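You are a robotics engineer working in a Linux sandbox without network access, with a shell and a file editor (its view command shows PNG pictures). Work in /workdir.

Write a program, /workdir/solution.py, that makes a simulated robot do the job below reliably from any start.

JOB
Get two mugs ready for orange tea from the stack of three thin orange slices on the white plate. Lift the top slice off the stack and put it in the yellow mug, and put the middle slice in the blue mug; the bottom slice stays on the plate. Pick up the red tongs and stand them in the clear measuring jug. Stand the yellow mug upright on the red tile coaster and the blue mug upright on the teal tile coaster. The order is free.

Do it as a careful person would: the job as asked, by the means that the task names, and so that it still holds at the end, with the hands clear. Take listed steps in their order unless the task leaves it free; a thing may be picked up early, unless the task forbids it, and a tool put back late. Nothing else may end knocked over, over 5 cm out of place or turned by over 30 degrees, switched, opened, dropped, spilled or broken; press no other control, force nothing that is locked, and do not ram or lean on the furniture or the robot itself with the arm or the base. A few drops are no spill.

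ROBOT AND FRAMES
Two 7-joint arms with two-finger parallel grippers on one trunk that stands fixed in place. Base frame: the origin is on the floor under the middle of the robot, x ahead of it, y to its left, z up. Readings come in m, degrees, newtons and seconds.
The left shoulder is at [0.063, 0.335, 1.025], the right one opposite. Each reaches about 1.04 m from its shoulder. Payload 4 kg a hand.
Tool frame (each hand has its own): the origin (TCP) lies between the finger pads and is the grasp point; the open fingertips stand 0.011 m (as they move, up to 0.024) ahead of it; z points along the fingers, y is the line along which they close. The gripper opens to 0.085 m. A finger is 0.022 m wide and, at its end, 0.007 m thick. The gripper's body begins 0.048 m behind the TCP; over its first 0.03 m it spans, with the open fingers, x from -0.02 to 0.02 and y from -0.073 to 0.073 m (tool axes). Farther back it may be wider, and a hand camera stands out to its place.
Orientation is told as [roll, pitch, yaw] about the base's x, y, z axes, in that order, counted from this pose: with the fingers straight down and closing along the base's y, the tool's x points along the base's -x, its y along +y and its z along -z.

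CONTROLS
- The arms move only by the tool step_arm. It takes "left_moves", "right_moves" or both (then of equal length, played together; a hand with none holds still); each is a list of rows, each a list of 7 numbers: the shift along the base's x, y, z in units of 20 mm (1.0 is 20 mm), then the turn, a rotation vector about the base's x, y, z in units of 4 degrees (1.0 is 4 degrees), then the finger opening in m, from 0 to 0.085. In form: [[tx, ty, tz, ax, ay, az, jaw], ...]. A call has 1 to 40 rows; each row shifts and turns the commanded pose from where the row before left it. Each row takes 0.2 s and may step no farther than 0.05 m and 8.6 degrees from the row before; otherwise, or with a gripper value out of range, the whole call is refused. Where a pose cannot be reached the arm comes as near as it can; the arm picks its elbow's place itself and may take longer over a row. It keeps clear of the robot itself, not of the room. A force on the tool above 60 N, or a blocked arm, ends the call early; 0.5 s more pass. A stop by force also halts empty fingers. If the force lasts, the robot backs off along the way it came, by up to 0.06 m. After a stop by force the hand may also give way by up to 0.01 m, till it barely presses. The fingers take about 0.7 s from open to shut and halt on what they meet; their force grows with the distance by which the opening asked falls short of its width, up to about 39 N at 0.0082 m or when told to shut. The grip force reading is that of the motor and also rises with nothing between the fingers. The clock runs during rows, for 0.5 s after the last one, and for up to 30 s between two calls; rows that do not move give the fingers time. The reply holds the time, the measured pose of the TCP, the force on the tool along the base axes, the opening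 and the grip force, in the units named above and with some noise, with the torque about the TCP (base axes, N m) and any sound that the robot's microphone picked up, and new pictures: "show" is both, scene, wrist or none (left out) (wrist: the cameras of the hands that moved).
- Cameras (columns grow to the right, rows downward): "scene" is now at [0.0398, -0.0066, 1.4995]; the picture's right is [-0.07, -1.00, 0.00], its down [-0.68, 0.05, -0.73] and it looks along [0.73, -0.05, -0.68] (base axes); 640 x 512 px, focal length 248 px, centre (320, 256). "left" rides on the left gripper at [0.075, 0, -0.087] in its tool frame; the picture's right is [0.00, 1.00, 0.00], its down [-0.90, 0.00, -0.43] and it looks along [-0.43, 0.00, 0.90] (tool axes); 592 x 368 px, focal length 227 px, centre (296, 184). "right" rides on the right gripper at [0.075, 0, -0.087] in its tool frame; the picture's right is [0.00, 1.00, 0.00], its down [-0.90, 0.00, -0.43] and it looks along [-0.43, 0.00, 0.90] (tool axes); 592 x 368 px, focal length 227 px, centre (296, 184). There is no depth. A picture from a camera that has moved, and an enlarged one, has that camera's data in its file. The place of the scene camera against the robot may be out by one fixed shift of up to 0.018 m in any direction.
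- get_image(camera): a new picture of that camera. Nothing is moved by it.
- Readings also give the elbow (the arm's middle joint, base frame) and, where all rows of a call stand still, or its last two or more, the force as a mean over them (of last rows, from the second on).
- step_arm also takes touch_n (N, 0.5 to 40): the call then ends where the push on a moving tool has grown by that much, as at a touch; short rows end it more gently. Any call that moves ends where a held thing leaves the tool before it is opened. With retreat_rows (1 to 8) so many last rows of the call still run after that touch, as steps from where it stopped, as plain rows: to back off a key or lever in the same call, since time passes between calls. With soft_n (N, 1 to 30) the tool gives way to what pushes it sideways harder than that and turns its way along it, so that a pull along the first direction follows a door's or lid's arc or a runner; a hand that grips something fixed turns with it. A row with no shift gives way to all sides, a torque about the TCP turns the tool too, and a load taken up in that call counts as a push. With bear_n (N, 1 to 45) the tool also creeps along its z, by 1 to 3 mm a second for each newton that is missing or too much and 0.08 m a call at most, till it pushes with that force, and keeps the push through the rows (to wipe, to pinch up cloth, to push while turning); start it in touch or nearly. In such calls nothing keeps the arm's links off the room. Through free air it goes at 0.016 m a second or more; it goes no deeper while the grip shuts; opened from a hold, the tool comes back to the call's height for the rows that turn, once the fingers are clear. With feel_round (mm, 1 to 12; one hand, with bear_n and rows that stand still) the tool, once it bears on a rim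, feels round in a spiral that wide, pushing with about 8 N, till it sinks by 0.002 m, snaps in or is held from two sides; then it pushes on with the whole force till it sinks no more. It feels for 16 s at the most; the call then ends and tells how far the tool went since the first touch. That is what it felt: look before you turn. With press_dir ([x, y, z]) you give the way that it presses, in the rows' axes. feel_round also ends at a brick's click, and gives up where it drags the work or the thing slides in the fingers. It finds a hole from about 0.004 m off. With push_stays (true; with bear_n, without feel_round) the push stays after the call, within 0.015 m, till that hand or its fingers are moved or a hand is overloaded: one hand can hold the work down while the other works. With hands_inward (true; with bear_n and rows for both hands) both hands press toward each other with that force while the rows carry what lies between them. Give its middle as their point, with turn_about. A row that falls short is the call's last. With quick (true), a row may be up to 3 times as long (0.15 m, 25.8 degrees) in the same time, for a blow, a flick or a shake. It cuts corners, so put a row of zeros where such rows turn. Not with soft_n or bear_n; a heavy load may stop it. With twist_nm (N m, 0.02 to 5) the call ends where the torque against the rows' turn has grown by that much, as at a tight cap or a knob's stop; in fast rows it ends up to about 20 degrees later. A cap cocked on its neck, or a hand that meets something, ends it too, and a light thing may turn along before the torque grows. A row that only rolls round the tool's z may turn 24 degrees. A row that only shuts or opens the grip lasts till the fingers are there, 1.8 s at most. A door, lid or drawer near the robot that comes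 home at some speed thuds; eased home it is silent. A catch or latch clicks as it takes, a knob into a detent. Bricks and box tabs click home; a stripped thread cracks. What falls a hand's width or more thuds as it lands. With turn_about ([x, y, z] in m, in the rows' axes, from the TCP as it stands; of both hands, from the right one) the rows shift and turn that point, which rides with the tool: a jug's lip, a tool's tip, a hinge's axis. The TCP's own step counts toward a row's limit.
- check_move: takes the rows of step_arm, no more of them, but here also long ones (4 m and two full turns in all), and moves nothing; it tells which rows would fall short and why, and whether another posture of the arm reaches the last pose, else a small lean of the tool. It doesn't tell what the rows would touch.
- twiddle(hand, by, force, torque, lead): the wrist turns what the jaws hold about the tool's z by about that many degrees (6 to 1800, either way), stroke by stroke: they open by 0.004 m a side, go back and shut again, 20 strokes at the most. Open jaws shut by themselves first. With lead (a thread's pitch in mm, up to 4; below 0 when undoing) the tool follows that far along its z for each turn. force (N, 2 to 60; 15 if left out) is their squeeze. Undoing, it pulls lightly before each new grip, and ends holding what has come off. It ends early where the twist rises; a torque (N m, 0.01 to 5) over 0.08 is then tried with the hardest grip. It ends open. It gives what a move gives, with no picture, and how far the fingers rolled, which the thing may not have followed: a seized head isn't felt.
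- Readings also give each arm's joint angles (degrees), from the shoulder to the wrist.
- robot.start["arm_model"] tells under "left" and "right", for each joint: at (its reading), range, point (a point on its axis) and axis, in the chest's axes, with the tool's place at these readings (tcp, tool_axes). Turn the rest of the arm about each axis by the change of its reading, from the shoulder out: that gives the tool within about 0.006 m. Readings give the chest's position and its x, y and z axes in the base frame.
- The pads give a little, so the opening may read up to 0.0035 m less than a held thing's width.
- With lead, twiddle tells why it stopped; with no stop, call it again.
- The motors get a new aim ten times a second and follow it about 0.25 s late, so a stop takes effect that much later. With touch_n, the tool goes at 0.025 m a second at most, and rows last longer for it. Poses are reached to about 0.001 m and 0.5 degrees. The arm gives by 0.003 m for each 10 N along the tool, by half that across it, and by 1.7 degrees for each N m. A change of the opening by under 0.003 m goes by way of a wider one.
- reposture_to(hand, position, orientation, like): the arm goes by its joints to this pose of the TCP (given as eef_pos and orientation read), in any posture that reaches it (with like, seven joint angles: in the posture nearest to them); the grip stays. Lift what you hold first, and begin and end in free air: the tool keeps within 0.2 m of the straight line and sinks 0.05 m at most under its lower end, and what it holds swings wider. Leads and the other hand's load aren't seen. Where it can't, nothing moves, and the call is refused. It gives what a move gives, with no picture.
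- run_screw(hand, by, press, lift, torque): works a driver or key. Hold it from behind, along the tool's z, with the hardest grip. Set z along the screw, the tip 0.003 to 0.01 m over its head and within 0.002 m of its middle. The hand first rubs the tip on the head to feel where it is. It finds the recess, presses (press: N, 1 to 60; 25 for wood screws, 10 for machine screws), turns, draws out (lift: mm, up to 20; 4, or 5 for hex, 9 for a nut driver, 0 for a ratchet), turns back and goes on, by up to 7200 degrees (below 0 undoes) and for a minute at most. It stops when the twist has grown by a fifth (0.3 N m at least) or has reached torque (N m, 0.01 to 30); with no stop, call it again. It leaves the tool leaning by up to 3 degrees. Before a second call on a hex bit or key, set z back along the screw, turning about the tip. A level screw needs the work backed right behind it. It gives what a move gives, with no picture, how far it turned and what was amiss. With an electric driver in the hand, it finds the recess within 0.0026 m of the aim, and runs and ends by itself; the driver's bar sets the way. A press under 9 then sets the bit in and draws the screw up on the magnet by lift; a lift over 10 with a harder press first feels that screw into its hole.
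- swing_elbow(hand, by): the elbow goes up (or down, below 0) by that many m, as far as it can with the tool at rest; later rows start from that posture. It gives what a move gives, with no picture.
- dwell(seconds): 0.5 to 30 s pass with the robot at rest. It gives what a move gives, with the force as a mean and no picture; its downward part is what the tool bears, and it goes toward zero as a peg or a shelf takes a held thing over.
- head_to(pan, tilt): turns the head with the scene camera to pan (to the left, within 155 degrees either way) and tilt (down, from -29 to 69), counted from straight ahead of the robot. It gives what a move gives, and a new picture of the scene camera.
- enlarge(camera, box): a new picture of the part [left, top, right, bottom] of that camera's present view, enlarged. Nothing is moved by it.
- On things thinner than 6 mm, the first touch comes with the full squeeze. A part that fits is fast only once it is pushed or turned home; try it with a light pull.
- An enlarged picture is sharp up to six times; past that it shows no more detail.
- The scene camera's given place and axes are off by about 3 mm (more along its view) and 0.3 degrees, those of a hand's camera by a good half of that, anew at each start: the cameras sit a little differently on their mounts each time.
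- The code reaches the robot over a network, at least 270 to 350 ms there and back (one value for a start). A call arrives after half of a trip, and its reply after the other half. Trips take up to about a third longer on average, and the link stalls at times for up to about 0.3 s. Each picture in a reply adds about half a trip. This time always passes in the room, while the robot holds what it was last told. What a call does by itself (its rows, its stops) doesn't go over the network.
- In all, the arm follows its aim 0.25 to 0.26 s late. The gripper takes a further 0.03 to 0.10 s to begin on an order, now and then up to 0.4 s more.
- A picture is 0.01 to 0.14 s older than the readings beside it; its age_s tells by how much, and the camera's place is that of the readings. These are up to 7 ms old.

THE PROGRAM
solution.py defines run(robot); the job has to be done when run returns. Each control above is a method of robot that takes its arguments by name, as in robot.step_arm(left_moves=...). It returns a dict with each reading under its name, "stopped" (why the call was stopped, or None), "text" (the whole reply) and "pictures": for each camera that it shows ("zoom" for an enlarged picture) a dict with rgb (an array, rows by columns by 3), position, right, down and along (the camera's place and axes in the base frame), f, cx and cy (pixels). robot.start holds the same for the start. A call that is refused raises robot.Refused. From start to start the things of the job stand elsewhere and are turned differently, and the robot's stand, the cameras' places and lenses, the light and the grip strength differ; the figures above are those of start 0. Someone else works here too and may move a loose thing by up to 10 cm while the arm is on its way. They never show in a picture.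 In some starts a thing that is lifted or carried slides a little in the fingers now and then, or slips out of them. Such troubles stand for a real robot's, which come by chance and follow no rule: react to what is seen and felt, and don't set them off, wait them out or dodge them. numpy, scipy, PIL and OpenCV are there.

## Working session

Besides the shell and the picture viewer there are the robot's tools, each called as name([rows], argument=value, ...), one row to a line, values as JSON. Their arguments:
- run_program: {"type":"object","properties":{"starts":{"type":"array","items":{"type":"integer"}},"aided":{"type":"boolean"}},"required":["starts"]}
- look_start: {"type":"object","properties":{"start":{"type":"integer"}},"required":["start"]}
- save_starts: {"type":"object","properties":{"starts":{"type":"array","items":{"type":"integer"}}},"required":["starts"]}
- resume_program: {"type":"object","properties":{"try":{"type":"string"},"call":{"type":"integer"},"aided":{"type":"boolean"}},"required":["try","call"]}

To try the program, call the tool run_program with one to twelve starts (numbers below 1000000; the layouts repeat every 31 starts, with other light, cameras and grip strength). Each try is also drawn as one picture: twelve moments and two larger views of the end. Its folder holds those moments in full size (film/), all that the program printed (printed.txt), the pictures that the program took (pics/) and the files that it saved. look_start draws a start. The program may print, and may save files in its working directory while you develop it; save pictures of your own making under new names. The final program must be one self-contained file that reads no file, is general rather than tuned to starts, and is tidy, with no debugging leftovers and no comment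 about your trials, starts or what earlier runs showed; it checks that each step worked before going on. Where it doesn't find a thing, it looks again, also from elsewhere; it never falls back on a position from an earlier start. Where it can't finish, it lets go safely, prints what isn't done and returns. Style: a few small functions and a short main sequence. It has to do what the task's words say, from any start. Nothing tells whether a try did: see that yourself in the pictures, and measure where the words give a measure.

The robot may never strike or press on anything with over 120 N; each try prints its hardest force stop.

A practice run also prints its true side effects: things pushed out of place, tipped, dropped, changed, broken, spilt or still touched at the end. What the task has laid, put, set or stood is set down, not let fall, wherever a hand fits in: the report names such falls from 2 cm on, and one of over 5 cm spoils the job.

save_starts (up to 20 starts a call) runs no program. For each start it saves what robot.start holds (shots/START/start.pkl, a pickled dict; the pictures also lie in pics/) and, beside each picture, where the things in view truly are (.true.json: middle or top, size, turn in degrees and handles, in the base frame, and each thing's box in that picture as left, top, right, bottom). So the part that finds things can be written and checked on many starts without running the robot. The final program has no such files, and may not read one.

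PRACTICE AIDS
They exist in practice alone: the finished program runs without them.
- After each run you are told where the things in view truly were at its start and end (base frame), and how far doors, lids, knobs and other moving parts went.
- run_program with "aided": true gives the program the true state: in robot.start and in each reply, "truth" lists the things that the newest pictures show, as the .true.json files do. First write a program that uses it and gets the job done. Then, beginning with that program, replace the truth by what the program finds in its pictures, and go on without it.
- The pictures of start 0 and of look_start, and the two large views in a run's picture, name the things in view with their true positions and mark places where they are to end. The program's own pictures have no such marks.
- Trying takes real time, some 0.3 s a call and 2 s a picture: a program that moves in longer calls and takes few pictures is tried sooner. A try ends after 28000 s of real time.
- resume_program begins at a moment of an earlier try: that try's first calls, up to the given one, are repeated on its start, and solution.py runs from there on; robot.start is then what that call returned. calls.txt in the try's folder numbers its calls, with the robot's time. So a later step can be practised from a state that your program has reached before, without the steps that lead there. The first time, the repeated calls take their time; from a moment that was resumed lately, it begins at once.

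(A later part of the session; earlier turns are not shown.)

View /workdir/v/m1.png

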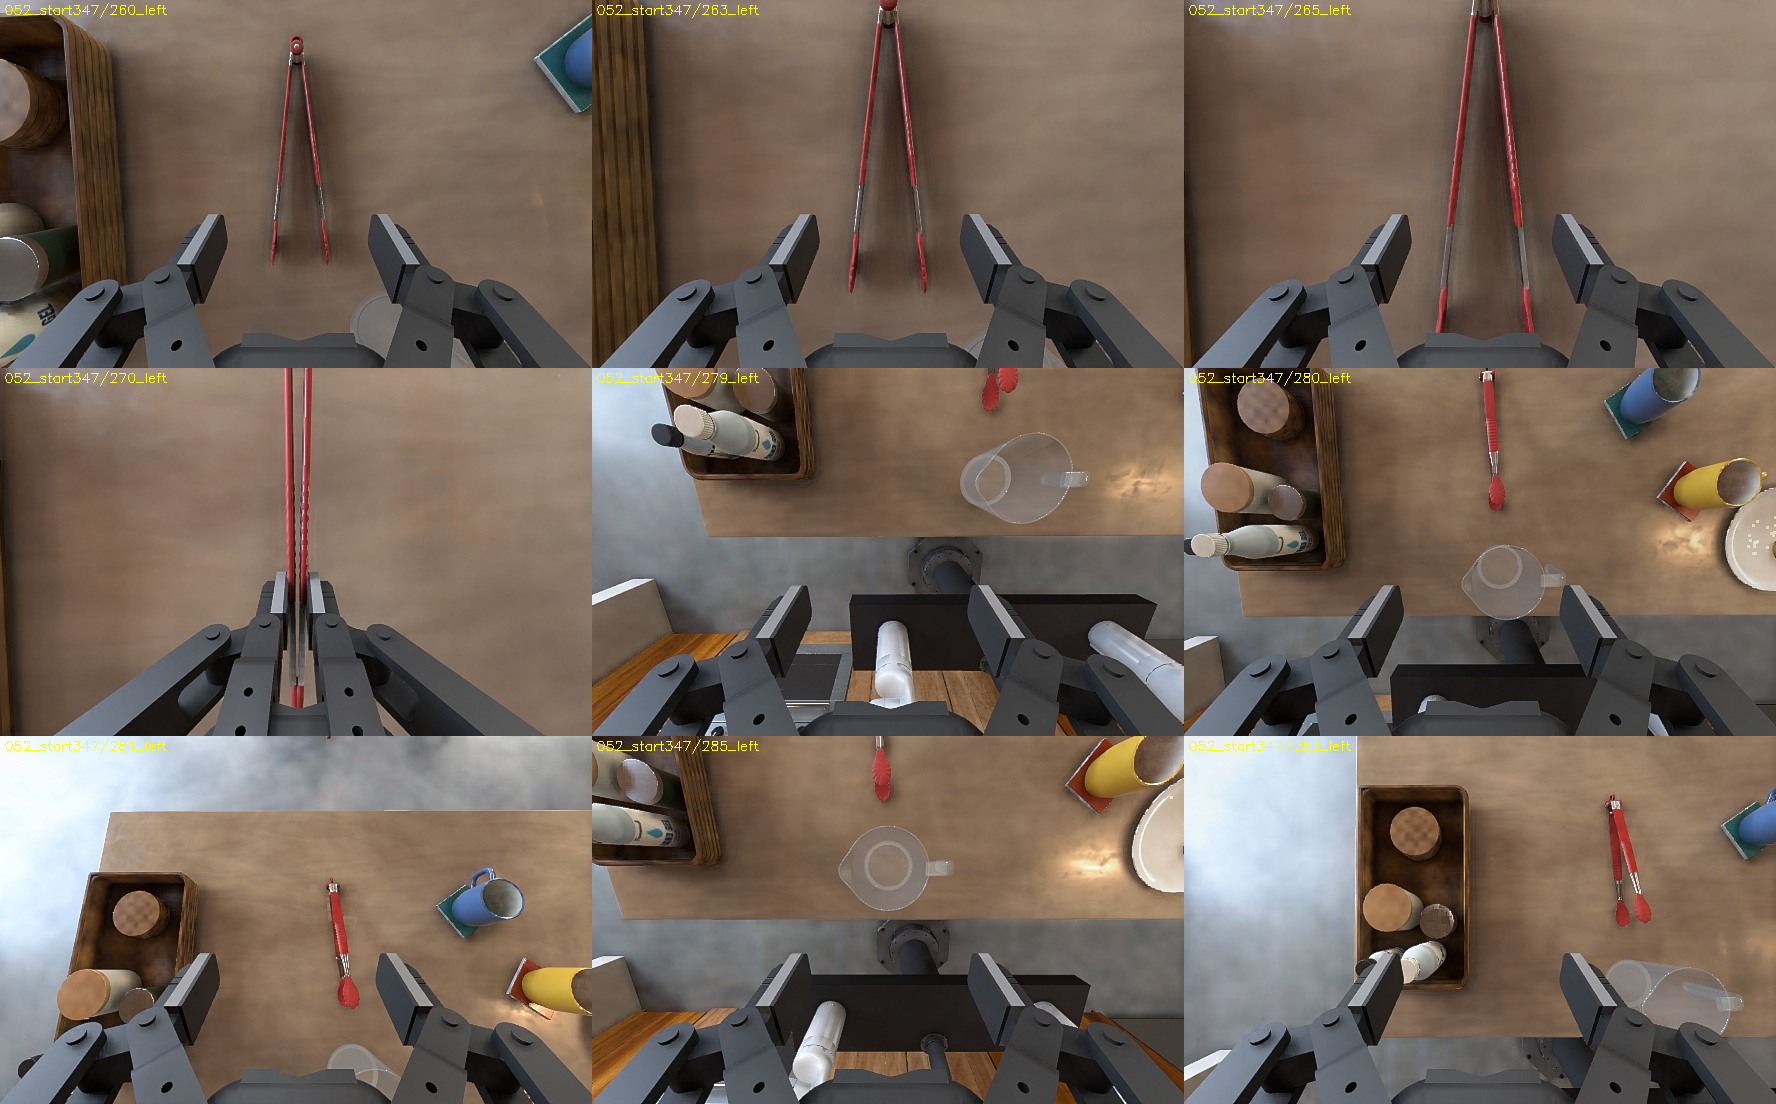

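View /workdir/v/chk_c.png

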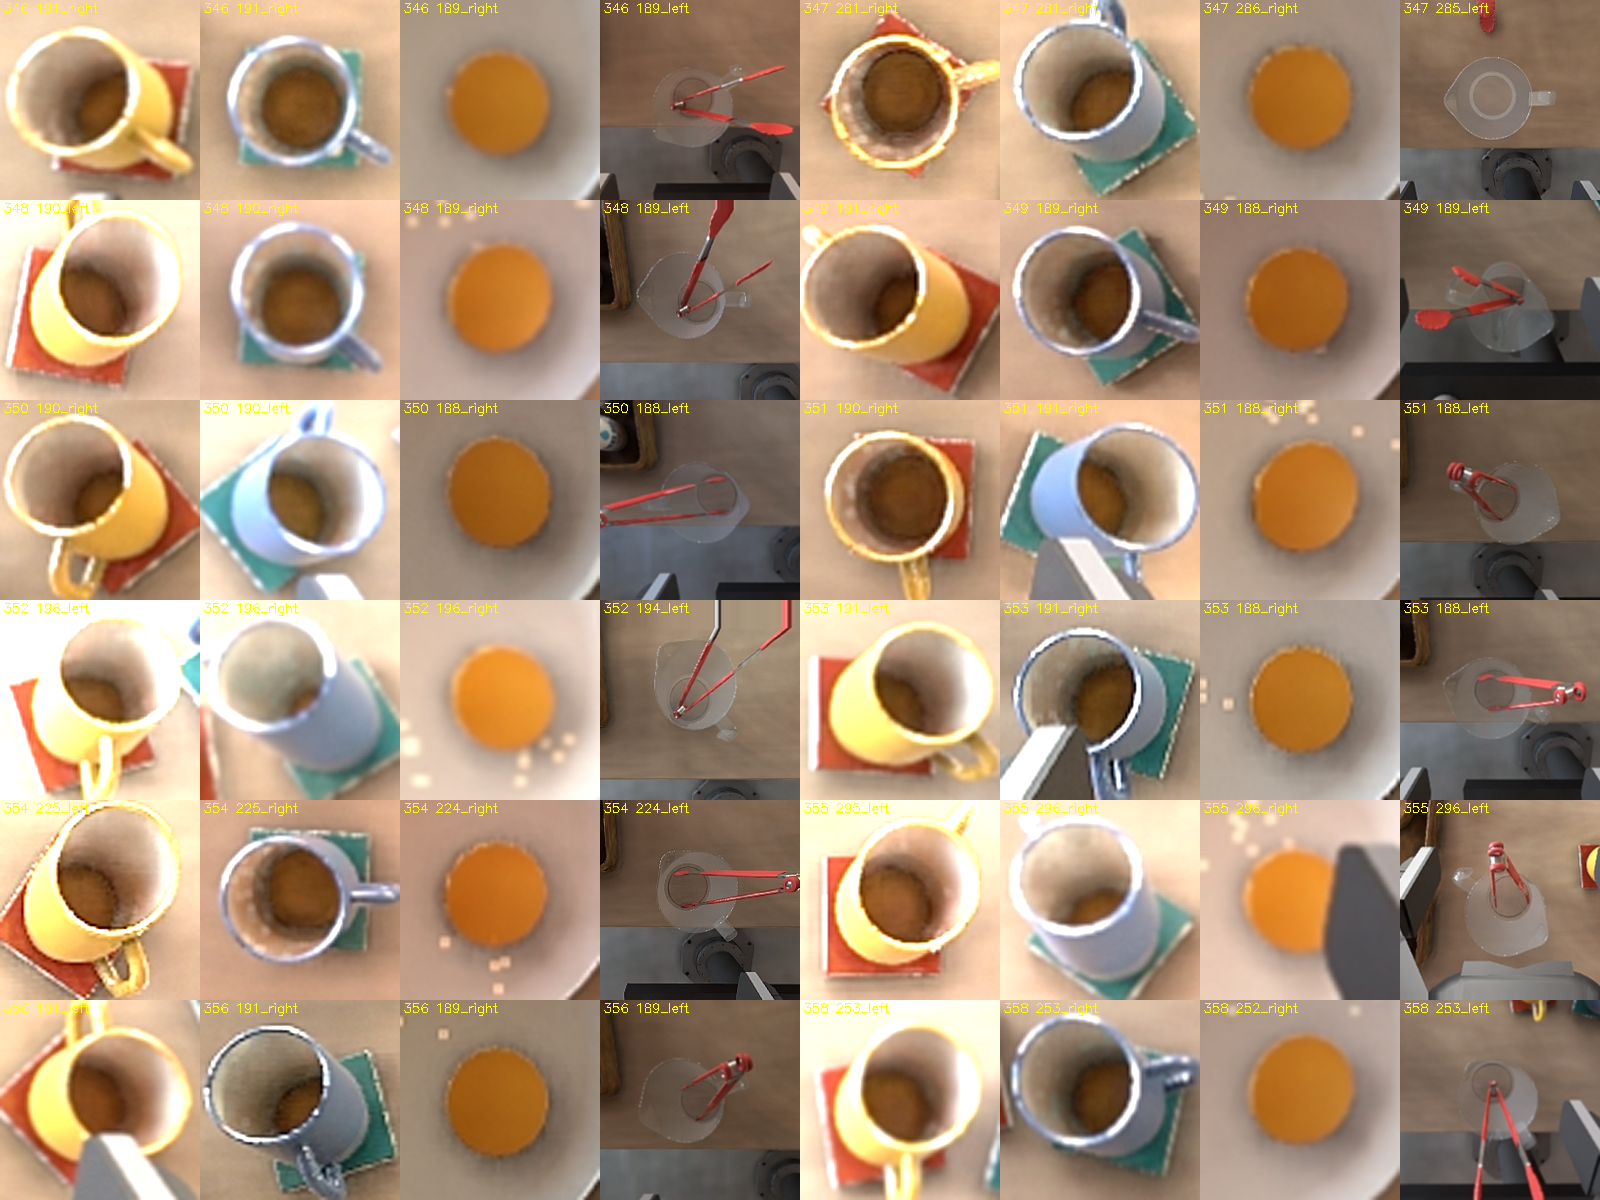

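```bash
cd /workdir && sed -n 60,200p src/p0_head.py; cat src/p1_vision.py
```

```text
    return np.hypot(a[..., 0] - b[..., 0], a[..., 1] - b[..., 1])


def ramp(value, low, high):
    return np.clip((value - low) / (high - low), 0, 1)


def unit(vector):
    return vector / (np.linalg.norm(vector, axis=-1, keepdims=True) + 1e-12)


def cases(*options):
    """Every combination of the options, as one array for each."""
    return np.array(list(product(*options)), float).T


def turned(axis, degrees):
    vector = axis * np.asarray(degrees)[..., None]
    return Rotation.from_rotvec(vector.reshape(-1, 3), degrees=True).as_matrix().reshape(vector.shape + (3,))


def turn_between(start, goal):
    """The rotation vectors, in degrees, that lead from one pose to another."""
    change = goal[..., :3, :3] @ np.swapaxes(start[..., :3, :3], -1, -2)
    return Rotation.from_matrix(change.reshape(-1, 3, 3)).as_rotvec(degrees=True).reshape(change.shape[:-1])


def angle_between(start, goal):
    return np.linalg.norm(turn_between(start, goal), axis=-1)


def aimed(azimuth, tilt):
    """The hand tilted from straight down toward the azimuth, its camera on the upper side."""
    return turned(UP, azimuth) @ turned(-LEFT, tilt) @ np.diag([1.0, -1.0, -1.0])


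def pose(position, rotation):
    matrix = np.zeros(np.broadcast_shapes(np.shape(position)[:-1], rotation.shape[:-2]) + (4, 4))
    matrix[..., :3, :3], matrix[..., :3, 3], matrix[..., 3, 3] = rotation, position, 1
    return matrix


def spot(poses):
    return poses[..., :3, 3]


def shifted(poses, offset):
    return pose(spot(poses) + offset, poses[..., :3, :3])


def raised(poses, height):
    return shifted(poses, np.multiply.outer(height, UP))


def aloft(poses):
    """The poses raised till the hand is above all loose things."""
    return raised(poses, (COUNTER + JUG_HEIGHT + 0.04 - spot(poses)[..., 2]).clip(0))


def backed(poses, distance):
    return shifted(poses, -np.asarray(distance)[..., None] * poses[..., :3, 2])


def blend(start, goal, share):
    position = spot(start) + np.asarray(share)[..., None] * (spot(goal) - spot(start))
    return pose(position, turned(turn_between(start, goal), share) @ start[..., :3, :3])


def track(stops, step):
    """Poses from the first stop through the others, at most this far and 7 degrees apart, with a rest at the end."""
    parts = [stops[0][None]]
    for start, goal in zip(stops, stops[1:]):
        length = max(np.linalg.norm(spot(goal) - spot(start)) / step, angle_between(start, goal) / 7)
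        parts.append(blend(start, goal, np.linspace(0, 1, int(np.ceil(length - 0.01)) + 1)[1:]))
    return np.concatenate(parts + [stops[-1][None]])


def rows_through(poses, jaws):
    """The rows of step_arm that lead from the first pose through the others."""
    turns = turn_between(poses[:-1], poses[1:])
    return np.c_[np.diff(spot(poses), axis=0) / 0.02, turns / 4, np.broadcast_to(jaws, len(turns))]


def carried(poses, points):
    """Points that are given in the axes of these poses, in the axes that the poses are given in."""
    return points[..., :3] @ np.swapaxes(poses[..., :3, :3], -1, -2) + spot(poses)[..., None, :]


# ---------------------------------------------------------------- shapes

def ring(radius, height, ball):
    """A ring of balls (x, y, z, radius) that reaches out to this radius."""
    return np.c_[heading(np.arange(0, 360, 36)) * (radius - ball) + height * UP, np.full(10, ball)]


def tongs_half_gap(along):
    """Half the gap of the open tongs at this distance from their middle toward the tips."""
    return 0.0198 + 0.11 * along


def finger_reach(jaw):
    """How far the fingertips stand ahead of the TCP at this opening."""
    return 0.011 + 0.05715 * (np.sqrt(1 - (jaw / 2 / 0.05715 - 0.0958) ** 2) - 0.7627)


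def hand_body(jaw):
    """The hand with its cameras and wrist, as balls in the tool's axes."""
    tip, half = finger_reach(jaw), jaw / 2
    pairs = [(x, half + 0.0035, tip - 0.0035, 0.0035) for x in (-0.0075, 0.0075)]
    pairs += [(0, half + 0.002, tip - 0.018, 0.009), (0, half + 0.007, tip - 0.036, 0.012),
              (0, half + 0.014, tip - 0.062, 0.017), (0, 0.036 + 0.4 * half, -0.075, 0.02), (0, 0.016, -0.068, 0.02),
              (0.078, 0.012, -0.105, 0.026), (-0.044, 0.012, -0.095, 0.021), (0.055, 0.028, -0.165, 0.028)]
    wrist = [(0, 0, z, radius) for z, radius in ((-0.105, 0.042), (-0.15, 0.044), (-0.2, 0.048), (-0.255, 0.05))]
    return np.vstack([pairs, np.multiply(pairs, (1, -1, 1, 1)), wrist])


# Things as balls: the mug and the stack from the counter, the slice from its face, the tongs from their lower end.
MUG_WALL = np.vstack([ring(0.04, 0.084, 0.006), ring(0.04, 0.055, 0.01), ring(0.04, 0.028, 0.01), ring(0.03, 0.006, 0.006)])
MUG_BODY = np.vstack([MUG_WALL, [(0.066, 0, 0.07, 0.012), (0.066, 0, 0.045, 0.012)]])
SLICE_BODY = ring(SLICE_RADIUS, -SLICE_THICK / 2, SLICE_THICK / 2)
STACK_BODY = np.vstack([ring(SLICE_RADIUS + 0.002, PLATE_FLOOR + count * SLICE_THICK, 0.002) for count in (0, 3)])
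TONGS_BODY = np.array([(-x, 0, 0, 0.012) for x in np.linspace(0.012, TONGS_TIP - TONGS_HINGE - 0.012, 14)])

# Things in the way, as upright boxes with round corners, counted from the thing's place and along its turn:
# middle (x, y), half sides (x, y), rounding, bottom, top.
MUG_HANDLE = (0.058, 0, 0.013, 0, 0.007, 0.02, 0.084)
BOXES = {"mug": [(0, 0, 0, 0, 0.04, 0, MUG_HEIGHT), MUG_HANDLE], "handle": [MUG_HANDLE],
         "jug": [(0, 0, 0, 0, 0.06, 0, JUG_HEIGHT), (0.015, 0, 0.074, 0, 0.014, 0, JUG_HEIGHT)],
         "coaster": [(0, 0, TILE_HALF, TILE_HALF, 0, 0, TILE_HEIGHT)],
         "plate": [(0, 0, 0, 0, PLATE_RADIUS, 0, PLATE_HEIGHT)],
         "stack": [(0, 0, 0, 0, SLICE_RADIUS, -0.03, 0)], "slice": [(0, 0, 0, 0, SLICE_RADIUS, -0.03, 0)],
         "tongs": [(-0.075, 0, 0.06, 0, 0.018, 0, 0.024), (0.06, 0, 0.07, 0.03, 0.006, 0, 0.03)],
         "spine": [(0, 0, 0.135, 0, 0.003, 0, 0.026)],
         "stood": [(0, 0, 0, 0, 0.125, JUG_HEIGHT + 0.02, 0.28)],
         "tray": [(0, TRAY_WIDTH / 2, TRAY_LENGTH / 2, TRAY_WIDTH / 2, 0, 0, 0.07),
                  (-0.08, TRAY_WIDTH / 2, 0.095, 0.08, 0, 0, 0.2), (0.1, TRAY_WIDTH / 2, 0, 0, 0.06, 0, 0.11)],
         "counter": [(0, 0, 0.4, 2, 0, -0.9, 0)]}


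def boxes_of(things):
    """The things' boxes, as rows of x, y, cosine, sine, half x, half y, rounding, bottom, top."""
# ---------------------------------------------------------------- pictures

class View:
    """A picture with its colour maps. `free` is 1 where nothing known hides the counter and what is on it."""

    def __init__(self, picture, shift=0.0, cast=None):
        self.eye, self.focal = np.array(picture["position"]) + shift, picture["f"]
        self.centre = np.array([picture["cx"], picture["cy"]]) - 0.5
        lens = np.c_[np.eye(3, 2) * self.focal, np.append(self.centre, 1)]
        self.matrix = lens @ np.array([picture[axis] for axis in ("right", "down", "along")])
        self.log = np.log(cv2.GaussianBlur(picture["rgb"].astype(np.float32), (0, 0), 0.6) + 8)
        self.light = self.log.mean(2)
        self.free = np.ones_like(self.light)
        chroma = self.log[..., :2] - self.log[..., 1:]
        self.cast = self.counter_value(chroma) if cast is None else cast
        a, b = np.moveaxis(chroma - self.cast, 2, 0)
        warm, orange = ramp(b - a, 0.05, 0.2) * ramp(b, 0.1, 0.25), ramp(a - 0.1 * b, 0.065, 0.135)
        self.colour = {"red": ramp(a - 0.4 * b, 0.17, 0.38), "teal": ramp(b - a, 0.12, 0.3) * ramp(-a, 0.2, 0.35),
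                       "blue": ramp(-a - b, 0.4, 0.65) * ramp(a - b, -0.2, -0.1),
                       "yellow": warm * (1 - orange), "orange": warm * orange, "warm": warm, "ruddy": a + b}

    def counter_value(self, image):
        """The image's usual value on the bare counter; colours are taken against the counter's hue."""
        patch = (0, WORK_MIDDLE, WORK_HALF - (0.1, 0.3), 0.01)
        brown = self.overhead(self.log[..., 0] - self.log[..., 2], *patch) > 0.15
        return np.median(self.overhead(image, *patch)[brown], 0)

    def pixels(self, points):
        ray = (points - self.eye) @ self.matrix.T
        return ray[..., :2] / np.maximum(ray[..., 2:], 1e-3)

    def sample(self, image, points):
        """The image's values where these points of the room appear, 0 outside of it."""
        u, v = np.moveaxis(self.pixels(points), -1, 0)
        return map_coordinates(image, [v, u], order=1)

    def overhead(self, image, height, middle, half, step, border=cv2.BORDER_CONSTANT):
        """The image laid onto a level plane: rows run along x, columns along y."""
        corner = np.append(middle[:2] - half, COUNTER + height)
        warp = self.matrix @ np.column_stack([(0, step, 0), (step, 0, 0), corner - self.eye])
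        rows, columns = np.rint(2 * np.broadcast_to(half, 2) / step).astype(int) + 1
        return cv2.warpPerspective(image, warp, (columns, rows), borderMode=border,
                                   flags=cv2.INTER_LINEAR | cv2.WARP_INVERSE_MAP)

    def masked(self, outlines):
        view = copy(self)
        view.free = self.free.copy()
        for outline in outlines:
            cv2.fillPoly(view.free, [np.rint(outline).astype(np.int32)], 0.0)
        return view

    def past_fingers(self, jaw):
        """This view of a hand camera with its own fingers left out."""
        finger = np.array([(-0.4, 1.2), (-0.4, 0.56), (-0.02, 0.56), (-0.02, 0.06), (0.13, 0.06), (0.33, 0.3),
                           (0.62, 0.38), (1.7, 1.2)]) + (4 * jaw, 0)
        return self.masked(finger * (side, 1) * self.focal + self.centre for side in (1, -1))

    def without(self, *bodies):
        """This view with what these bodies hide left out. A body is a pose and its balls."""
        spokes = 1.4 * np.vstack([np.eye(3), -np.eye(3)])
        clouds = [carried(frame, balls)[:, None] + balls[:, 3, None, None] * spokes for frame, balls in bodies if len(balls)]
        return self.masked(cv2.convexHull(np.float32(self.pixels(cloud.reshape(-1, 3)).clip(-2000, 2000))) for cloud in clouds)

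    def beside_mugs(self, feet):
        return self.without(*[(pose(foot, np.eye(3)), MUG_WALL) for foot in feet])

    def sharpened(self):
        """This view with only its thin lines and edges left, and not its patches of light."""
        view = copy(self)
        view.log = self.log - cv2.GaussianBlur(self.log, (0, 0), 1.2)
        return view

    def tint(self, colour):
        return self.colour[colour] * self.free

    def along_edges(self, lines):
        """How well each straight row of points runs along an edge of the picture, from -1 (across) to 1."""
        cosine, sine = edge_angles(self.log, 1, self.free, 0.04)
        du, dv = np.moveaxis(self.pixels(lines[..., -1:, :]) - self.pixels(lines[..., :1, :]), -1, 0)
        twice = 2 * np.arctan2(du, dv)
        return -(self.sample(cosine, lines) * np.cos(twice) + self.sample(sine, lines) * np.sin(twice)).mean(-1)


def edge_angles(image, gain, free, faint):
    """Cosine and sine of twice the angle across the image's edges, from down to right; small where they are faint."""
    down, right = (cv2.Sobel(image, -1, *order, scale=gain / 8) for order in ((0, 1), (1, 0)))
    dd, rr, dr = (cv2.transform(square, np.ones((1, 3))) for square in (down * down, right * right, down * right))
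    scale = free / (dd + rr + faint ** 2)
    return (dd - rr) * scale, 2 * dr * scale


@dataclass
class Search:
    """A grid of places on the counter; its methods rate all of them at once."""
    middle: np.ndarray
    half: np.ndarray
    step: float
    reach: float = 0.075  # how far round a place its rating looks

    def __post_init__(self):
        self.pad = int(self.reach / self.step)

    def flat(self, view, image, height, border=cv2.BORDER_CONSTANT):
        return view.overhead(image, height, self.middle, self.half + self.pad * self.step, self.step, border)

    def cells(self, reach):
        n = int(reach / self.step) + 1
        return np.mgrid[-n:n + 1, -n:n + 1] * self.step

    def within(self, distance, limit):
        return ramp(limit - distance, -self.step, self.step)

    def band(self, inner, outer):
        """A ring-shaped weight that sums to 1."""
        radius = np.hypot(*self.cells(outer))
        weight = self.within(radius, outer) - self.within(radius, inner)
        return weight / weight.sum()

    def correlate(self, image, kernel):
        full = cv2.filter2D(np.float32(image), cv2.CV_32F, kernel, borderType=cv2.BORDER_CONSTANT)
        return full[self.pad:-self.pad, self.pad:-self.pad]

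    def share(self, view, colour, height, inner, outer):
        """How much of a ring at this height has the colour."""
        return self.correlate(self.flat(view, view.tint(colour), height), self.band(inner, outer))

    def verdict(self, views, colour, height):
        """A map of this height: 1 where the views show the colour, -1 where they show another, 0 where it is hidden."""
        seen = sum(self.flat(view, view.free, height) for view in views)
        return (2 * sum(self.flat(view, view.tint(colour), height) for view in views) - seen) / seen.clip(1)

    def circle(self, view, height, inner, outer, faint):
        """How much of a ring at this height lies on edges that run along it."""
        pixel = np.linalg.norm(view.eye - np.append(self.middle[:2], COUNTER + height)) / view.focal
        flat = self.flat(view, cv2.GaussianBlur(view.log, (0, 0), 0.4 * self.step / pixel), height, cv2.BORDER_REPLICATE)
        cosine, sine = edge_angles(flat, max(pixel / self.step, 1), self.flat(view, view.free, height), faint)
        weight, (x, y) = self.band(inner, outer), self.cells(outer)
        twice = 2 * np.arctan2(y, x)
        return (self.correlate(cosine, weight * np.cos(twice)) + self.correlate(sine, weight * np.sin(twice))).clip(0)

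    def off(self, boxes, distance):
        """True at the places that are at least this far from all the boxes."""
        x, y = (m + np.arange(np.rint(2 * h / self.step) + 1) * self.step - h
                for m, h in zip(self.middle, np.broadcast_to(self.half, 2)))
        return (gaps(np.stack(np.broadcast_arrays(x[:, None], y, COUNTER), -1), boxes) >= distance).all(-1)

    def best(self, rating, turn=0.0):
        cell = np.unravel_index(np.argmax(rating), rating.shape)
        place = self.middle[:2] - self.half + np.array(cell) * self.step
        return Thing(np.append(place, COUNTER), turn, float(rating[cell]))

    def best_turned(self, image, kernel, turns):
        """The best place and turn for a kernel that is given as a function of the turn."""
        return max((self.best(self.correlate(image, kernel(turn)), turn) for turn in turns), key=lambda t: t.match)

    def turned(self, reach, turn):
        """The cells of a kernel in the axes of a turned thing."""
        (x, y), (c, s, _) = self.cells(reach), heading(turn)
        return c * x + s * y, c * y - s * x


def search_area(near, within, step):
    return Search(WORK_MIDDLE, WORK_HALF, step) if near is None else Search(near, within, step)


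def locate(rate, near, within):
    """The best place for a rating, anywhere or near a point: first coarsely, then finely."""
    coarse = search_area(near, within, 0.0025 if near is None else 0.002)
    fine = Search(coarse.best(rate(coarse)).at, 0.004, 0.0005)
    return fine.best(rate(fine))


def camera_shift(views, tools):
    """How far a hand camera sits from its given place (tool axes), told by the lit sides of the open pads."""
    y0, y1, z0, z1 = 0.0435, 0.0495, -0.0259, 0.0086
    edges = [(y, z, dy, 0) for y, dy in ((y0, 1), (y1, -1)) for z in np.linspace(z0, z1, 12)[1:-1]]
    edges += [(y, z, 0, dz) for z, dz in ((z0, 1), (z1, -1)) for y in np.linspace(y0, y1, 7)[1:-1]]
    points = np.array([(0.011, side * y, z) for y, z, _, _ in edges for side in (1, -1)])
    inward = np.array([(0, side * dy, dz) for _, _, dy, dz in edges for side in (1, -1)]) * 0.0008
    shift = np.zeros(3)
    for step, count in ((0.001, 7), (0.00025, 5)):
        shifts = shift + step * np.array(list(product(range(-count, count + 1), repeat=3)))
        contrast = 0
        for view, tool in zip(views, tools):
            inside, outside = (view.sample(view.light, (points + s - shifts[:, None]) @ tool[:3, :3].T + tool[:3, 3])
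                               for s in (inward, -inward))
            contrast += np.tanh(2 * (inside - outside)).mean(1)
        shift = shifts[np.argmax(contrast)]
    return shift


# ---------------------------------------------------------------- finding the things

def find_mug(views, colour, near, within, foot=0.0):
    """An upright mug: a round rim above a wall of its colour. Its turn is the handle's direction."""
    def rate(search):
        def in_view(view):
            rim = search.circle(view, foot + MUG_HEIGHT, 0.0362, 0.0402, 0.12)
            wall = np.max([search.share(view, colour, foot + h, 0.036, 0.040) for h in (0.05, 0.089)], 0)
            inside = search.share(view, colour, foot + MUG_HEIGHT, 0.026, 0.033)
            return rim * ramp(wall - 0.7 * inside, 0.02, 0.25)
        return np.max([in_view(view) for view in views], 0)

    mug = locate(rate, near, within)
    mug.at = mug.at + foot * UP
    turns = np.arange(-180, 180, 4.0)
    handle = np.array([(0.050, 0.078), (0.060, 0.078), (0.069, 0.073), (0.073, 0.064),
                       (0.073, 0.052), (0.070, 0.040), (0.062, 0.032), (0.052, 0.028)])
    points = mug.at + heading(turns)[:, None] * handle[:, :1] + handle[:, 1:] * UP
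    votes = sum(view.sample((view.colour[colour] - 0.12) * view.beside_mugs([mug.at]).free, points).sum(1) for view in views)
    mug.turn = turns[np.argmax(votes + np.roll(votes, 1) + np.roll(votes, -1))]
    return mug


def mug_sag(view, colour, foot):
    """From close by: how far a mug hangs under this place, told by the size of its coloured rim."""
    aside = np.linspace(-0.012, 0.012, 25)
    x, y, sag = cases(aside, aside, np.linspace(0, 0.04, 11))
    middles, spokes = foot + np.c_[x, y, MUG_HEIGHT - sag], heading(np.arange(0, 360, 6.0))
    rim, inside = (view.sample(view.colour[colour], middles[:, None] + radius * spokes) for radius in (0.037, 0.0325))
    return sag[np.argmax((rim - inside).mean(1))]


def find_coaster(views, colour, near, within):
    """A square of this colour round a white ring. Its match is that of the part that is not hidden."""
    def fit(search, turns):
        def tile(turn):
            x, y = search.turned(1.42 * TILE_HALF, turn)
            weight = search.within(np.maximum(abs(x), abs(y)), TILE_HALF) - search.within(np.hypot(x, y), 0.027)
            return weight / weight.sum()

        verdict = search.verdict(views, colour, TILE_HEIGHT)
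        best = search.best_turned(verdict, tile, turns)
        return replace(best, match=best.match / max(search.correlate(verdict != 0, tile(best.turn)).max(), 0.25))

    rough = fit(search_area(near, within, 0.003), np.arange(0, 90, 7.5))
    return fit(Search(rough.at, 0.006, 0.001), rough.turn + np.arange(-6, 7, 2))


def find_jug(views, taken, near, within):
    """The clear jug: its faint rim above the ring of its base. Its turn is the handle's direction."""
    def rate(search):
        both = sum(search.circle(view, JUG_HEIGHT, JUG_RADIUS - 0.002, JUG_RADIUS + 0.002, 0.015)
                   * search.circle(view, 0.004, 0.039, 0.049, 0.015) for view in sharp)
        return np.sqrt(both) * search.off(taken, 0.035)

    sharp = [view.sharpened() for view in views]
    jug = locate(rate, near, within)
    handle = [((0.064, 0.010, 0.126), (0.086, 0.010, 0.126), 2), ((0.091, 0.008, 0.115), (0.089, 0.008, 0.03), 1)]
    spout = [((-0.052, 0.028, 0.145), (-0.069, 0.007, 0.145), 1), ((-0.058, 0.004, 0.145), (-0.055, 0.02, 0.145), -0.5)]
    turns = np.arange(-180, 180, 3.0)
    frames = pose(jug.at, turned(UP, turns))
    lines = np.array([carried(frames, np.linspace(start, end, 12) * (1, side, 1))
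                      for start, end, _ in handle + spout for side in (1, -1)])
    votes = np.repeat([weight for *_, weight in handle + spout], 2) @ sum(view.along_edges(lines) for view in views)
    jug.turn = turns[np.argmax(votes + np.roll(votes, 1) + np.roll(votes, -1))]
    return jug


def find_tongs(views, near, within):
    """The tongs lying open: two thin red arms that meet. Their turn points from the hinge to the tips."""
    along = np.r_[-0.112:BARE_FROM:0.004, BARE_FROM + 0.004:BARE_TO - 0.002:0.008, BARE_TO + 0.001:0.13:0.004]
    red = np.where((along < BARE_FROM) | (along > BARE_TO), 1.0, -0.5)
    marks = [(s, side * (tongs_half_gap(s) + out), weight * share) for s, weight in zip(along, red)
             for side in (1, -1) for out, share in ((0, 1), (0.017, -0.8 * (weight > 0)))]
    marks += [(s, 0, 2.0) for s in (-0.14, -0.133, -0.126)] + [(s, 0, -1.5) for s in np.arange(0.03, 0.13, 0.008)]
    marks = np.array(marks)
    weights, height = marks[:, 2] / marks[:, 2].clip(0).sum(), TONGS_AXIS
    search = search_area(near, within, 0.004)
    soft = [cv2.GaussianBlur(view.tint("red"), (0, 0), 1.0) for view in views]

    def outline(turn):
        return marks[:, :1] * heading(turn) + marks[:, 1:2] * heading(turn + 90)

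    def kernel(turn):
        cells = np.zeros((81, 81), np.float32)
        np.add.at(cells, tuple((40 + np.rint(outline(turn)[:, :2] / search.step).astype(int)).T), weights)
        return cells

    def misfit(change):
        points = rough.at + (change[0], change[1], height) + outline(rough.turn + 500 * change[2])
        return -np.max([view.sample(image, points) for view, image in zip(views, soft)], 0) @ weights

    redness = np.max([search.flat(view, image, height) for view, image in zip(views, soft)], 0)
    rough = search.best_turned(cv2.GaussianBlur(redness, (0, 0), 0.7), kernel, np.arange(-180, 180, 3.0))
    fit = minimize(misfit, np.zeros(3), method="Nelder-Mead",
                   options={"initial_simplex": 0.003 * np.eye(4, 3), "xatol": 1e-4, "fatol": 1e-3})
    return Thing(rough.at + (fit.x[0], fit.x[1], 0), rough.turn + 500 * fit.x[2], -fit.fun)


def fit_tongs(view, frame, spread):
    """From close by: how far the tongs lie off this frame along their length, and how well their red parts match
    there. Their spread is 1 when they are open, 0 when they are shut."""
    slides = np.arange(-0.08, 0.081, 0.002)
    along = np.r_[TONGS_HINGE:BARE_FROM:0.002, BARE_TO:TONGS_TIP:0.002]
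    half_gap = 0.004 + spread * (tongs_half_gap(along) - 0.004)
    across = np.multiply.outer((1, -1), half_gap[:, None] + np.linspace(-0.005, 0.005, 7))
    points = carried(frame, np.stack(np.broadcast_arrays(np.add.outer(slides, along)[:, None, :, None], across, 0), -1))
    past_palm = np.ones_like(view.free)
    past_palm[int(view.centre[1] + 0.62 * view.focal):] = 0
    pixels, onward = (view.pixels(points[..., 3, :] + step * frame[:3, 0]) for step in (0, 0.002))
    weights = view.sample(past_palm, points[..., 3, :]) * np.linalg.norm(onward - pixels, axis=-1).clip(max=4)
    scores = ((2 * view.sample(view.colour["red"], points).max(-1) - 1) * weights).sum((1, 2))
    best = np.argmax(scores - 160 * abs(slides))
    return abs(slides[best]), scores[best] / max(weights[best].sum(), 1)


def find_slices(views, colour, bottom, top, taken, near, within):
    """The outline of a slice or stack between these heights. Its place is the middle of its face."""
    def rate(search):
        verdict = search.verdict(views, colour, (bottom + top) / 2)
        around = search.correlate(verdict.clip(0), search.band(SLICE_RADIUS, SLICE_RADIUS + 0.01))
        return (search.correlate(verdict, search.band(-1, SLICE_RADIUS)) - around) * search.off(taken, 0.06)

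    found = locate(rate, near, within)
    return replace(found, at=found.at + top * UP)


def find_plate(views, near, within):
    search = replace(search_area(near, within, 0.003), reach=PLATE_RADIUS + 0.01)
    return search.best(np.max([search.circle(view, PLATE_HEIGHT, PLATE_RADIUS - 0.003, PLATE_RADIUS + 0.001, 0.2)
                               for view in views], 0))


def find_tray(views):
    """The tray of bottles, by its dark right wall on the lighter counter. Its place is the middle of that wall."""
    search = Search(WORK_MIDDLE + (0, 0.3), np.array([0.1, 0.4]), 0.004, TRAY_LENGTH / 2 + 0.04)
    dark = [ramp(view.counter_value(view.light) - view.light, 0.45, 0.9) for view in views]
    darkness = sum(search.flat(view, (2 * image - 1) * view.free, 0) for view, image in zip(views, dark)).clip(-1, 1)
    x, y = search.cells(TRAY_LENGTH / 2 + 0.03)
    wall = (abs(x) < TRAY_LENGTH / 2) & (y >= 0) & (y < 0.04)
    beside = (y > -0.03) & (y < 0.04) & ~wall
    return search.best(search.correlate(darkness, (wall / wall.sum() - beside / beside.sum()) / 2))


def find_stood_tongs(views, jug):
    """The tongs standing in the jug on either end: two red arms that rise from its floor and lean on its rim."""
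    along = np.r_[-0.13:BARE_FROM:0.008, BARE_TO + 0.006:TONGS_TIP:0.008]
    arms = np.array([(s, side * tongs_half_gap(s), 0) for s in along for side in (1, -1)])
    soft = [cv2.GaussianBlur(view.tint("red"), (0, 0), 1.5) for view in views]

    def redness(end, x, y, toward, lean, spin):
        frames = pose(jug.at + np.stack([x, y, JUG_FLOOR + 0 * x], -1),
                      turned(heading(toward + 90), lean) @ turned(UP, spin) @ turned(LEFT, 90 * end))
        points = carried(frames, arms - (TONGS_TIP if end > 0 else TONGS_HINGE) * AHEAD)
        seen = sum(view.sample(view.free, points) for view in views)
        return (sum(view.sample(image, points) for view, image in zip(views, soft)) / np.maximum(seen, 1)).mean(-1)

    feet = np.arange(-0.036, 0.04, 0.012)
    ways = cases(feet, feet, range(0, 360, 10), range(12, 36, 4), range(0, 180, 30))
    ways = ways[:, apart(ways[:2].T + np.tan(np.radians(ways[3, :, None])) * 0.138 * heading(ways[2])[:, :2], 0 * UP) < 0.06]
    return replace(jug, match=max(redness(end, *ways).max() for end in (1, -1)))


def disc(middle, radius):
    """Points that fill a level circle."""
    x, y = cases(*[np.linspace(-radius, radius, 41)] * 2)
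    return (middle + np.c_[x, y, 0 * x])[np.hypot(x, y) <= radius]


def warm_share(views, face):
    """How much of a slice's face at this place has its colour, as far as the views show it."""
    points = disc(face, SLICE_RADIUS - 0.003)
    warm, seen = np.sum([(view.sample(view.tint("warm"), points), view.sample(view.free, points)) for view in views], (0, 2))
    return warm / max(seen, len(points) / 2)


def rim_match(view, mug):
    """How plainly the view shows this mug's rim at its place."""
    return Search(mug.at, 0.008, 0.001).circle(view, mug.at[2] - COUNTER + MUG_HEIGHT, 0.0362, 0.0402, 0.12).max()


def ruddiness(view, mug):
    """How warm the colour on this mug's floor is, seen from above."""
    return np.median(view.sample(view.colour["ruddy"], disc(mug.at + 0.014 * UP, 0.022)))
```

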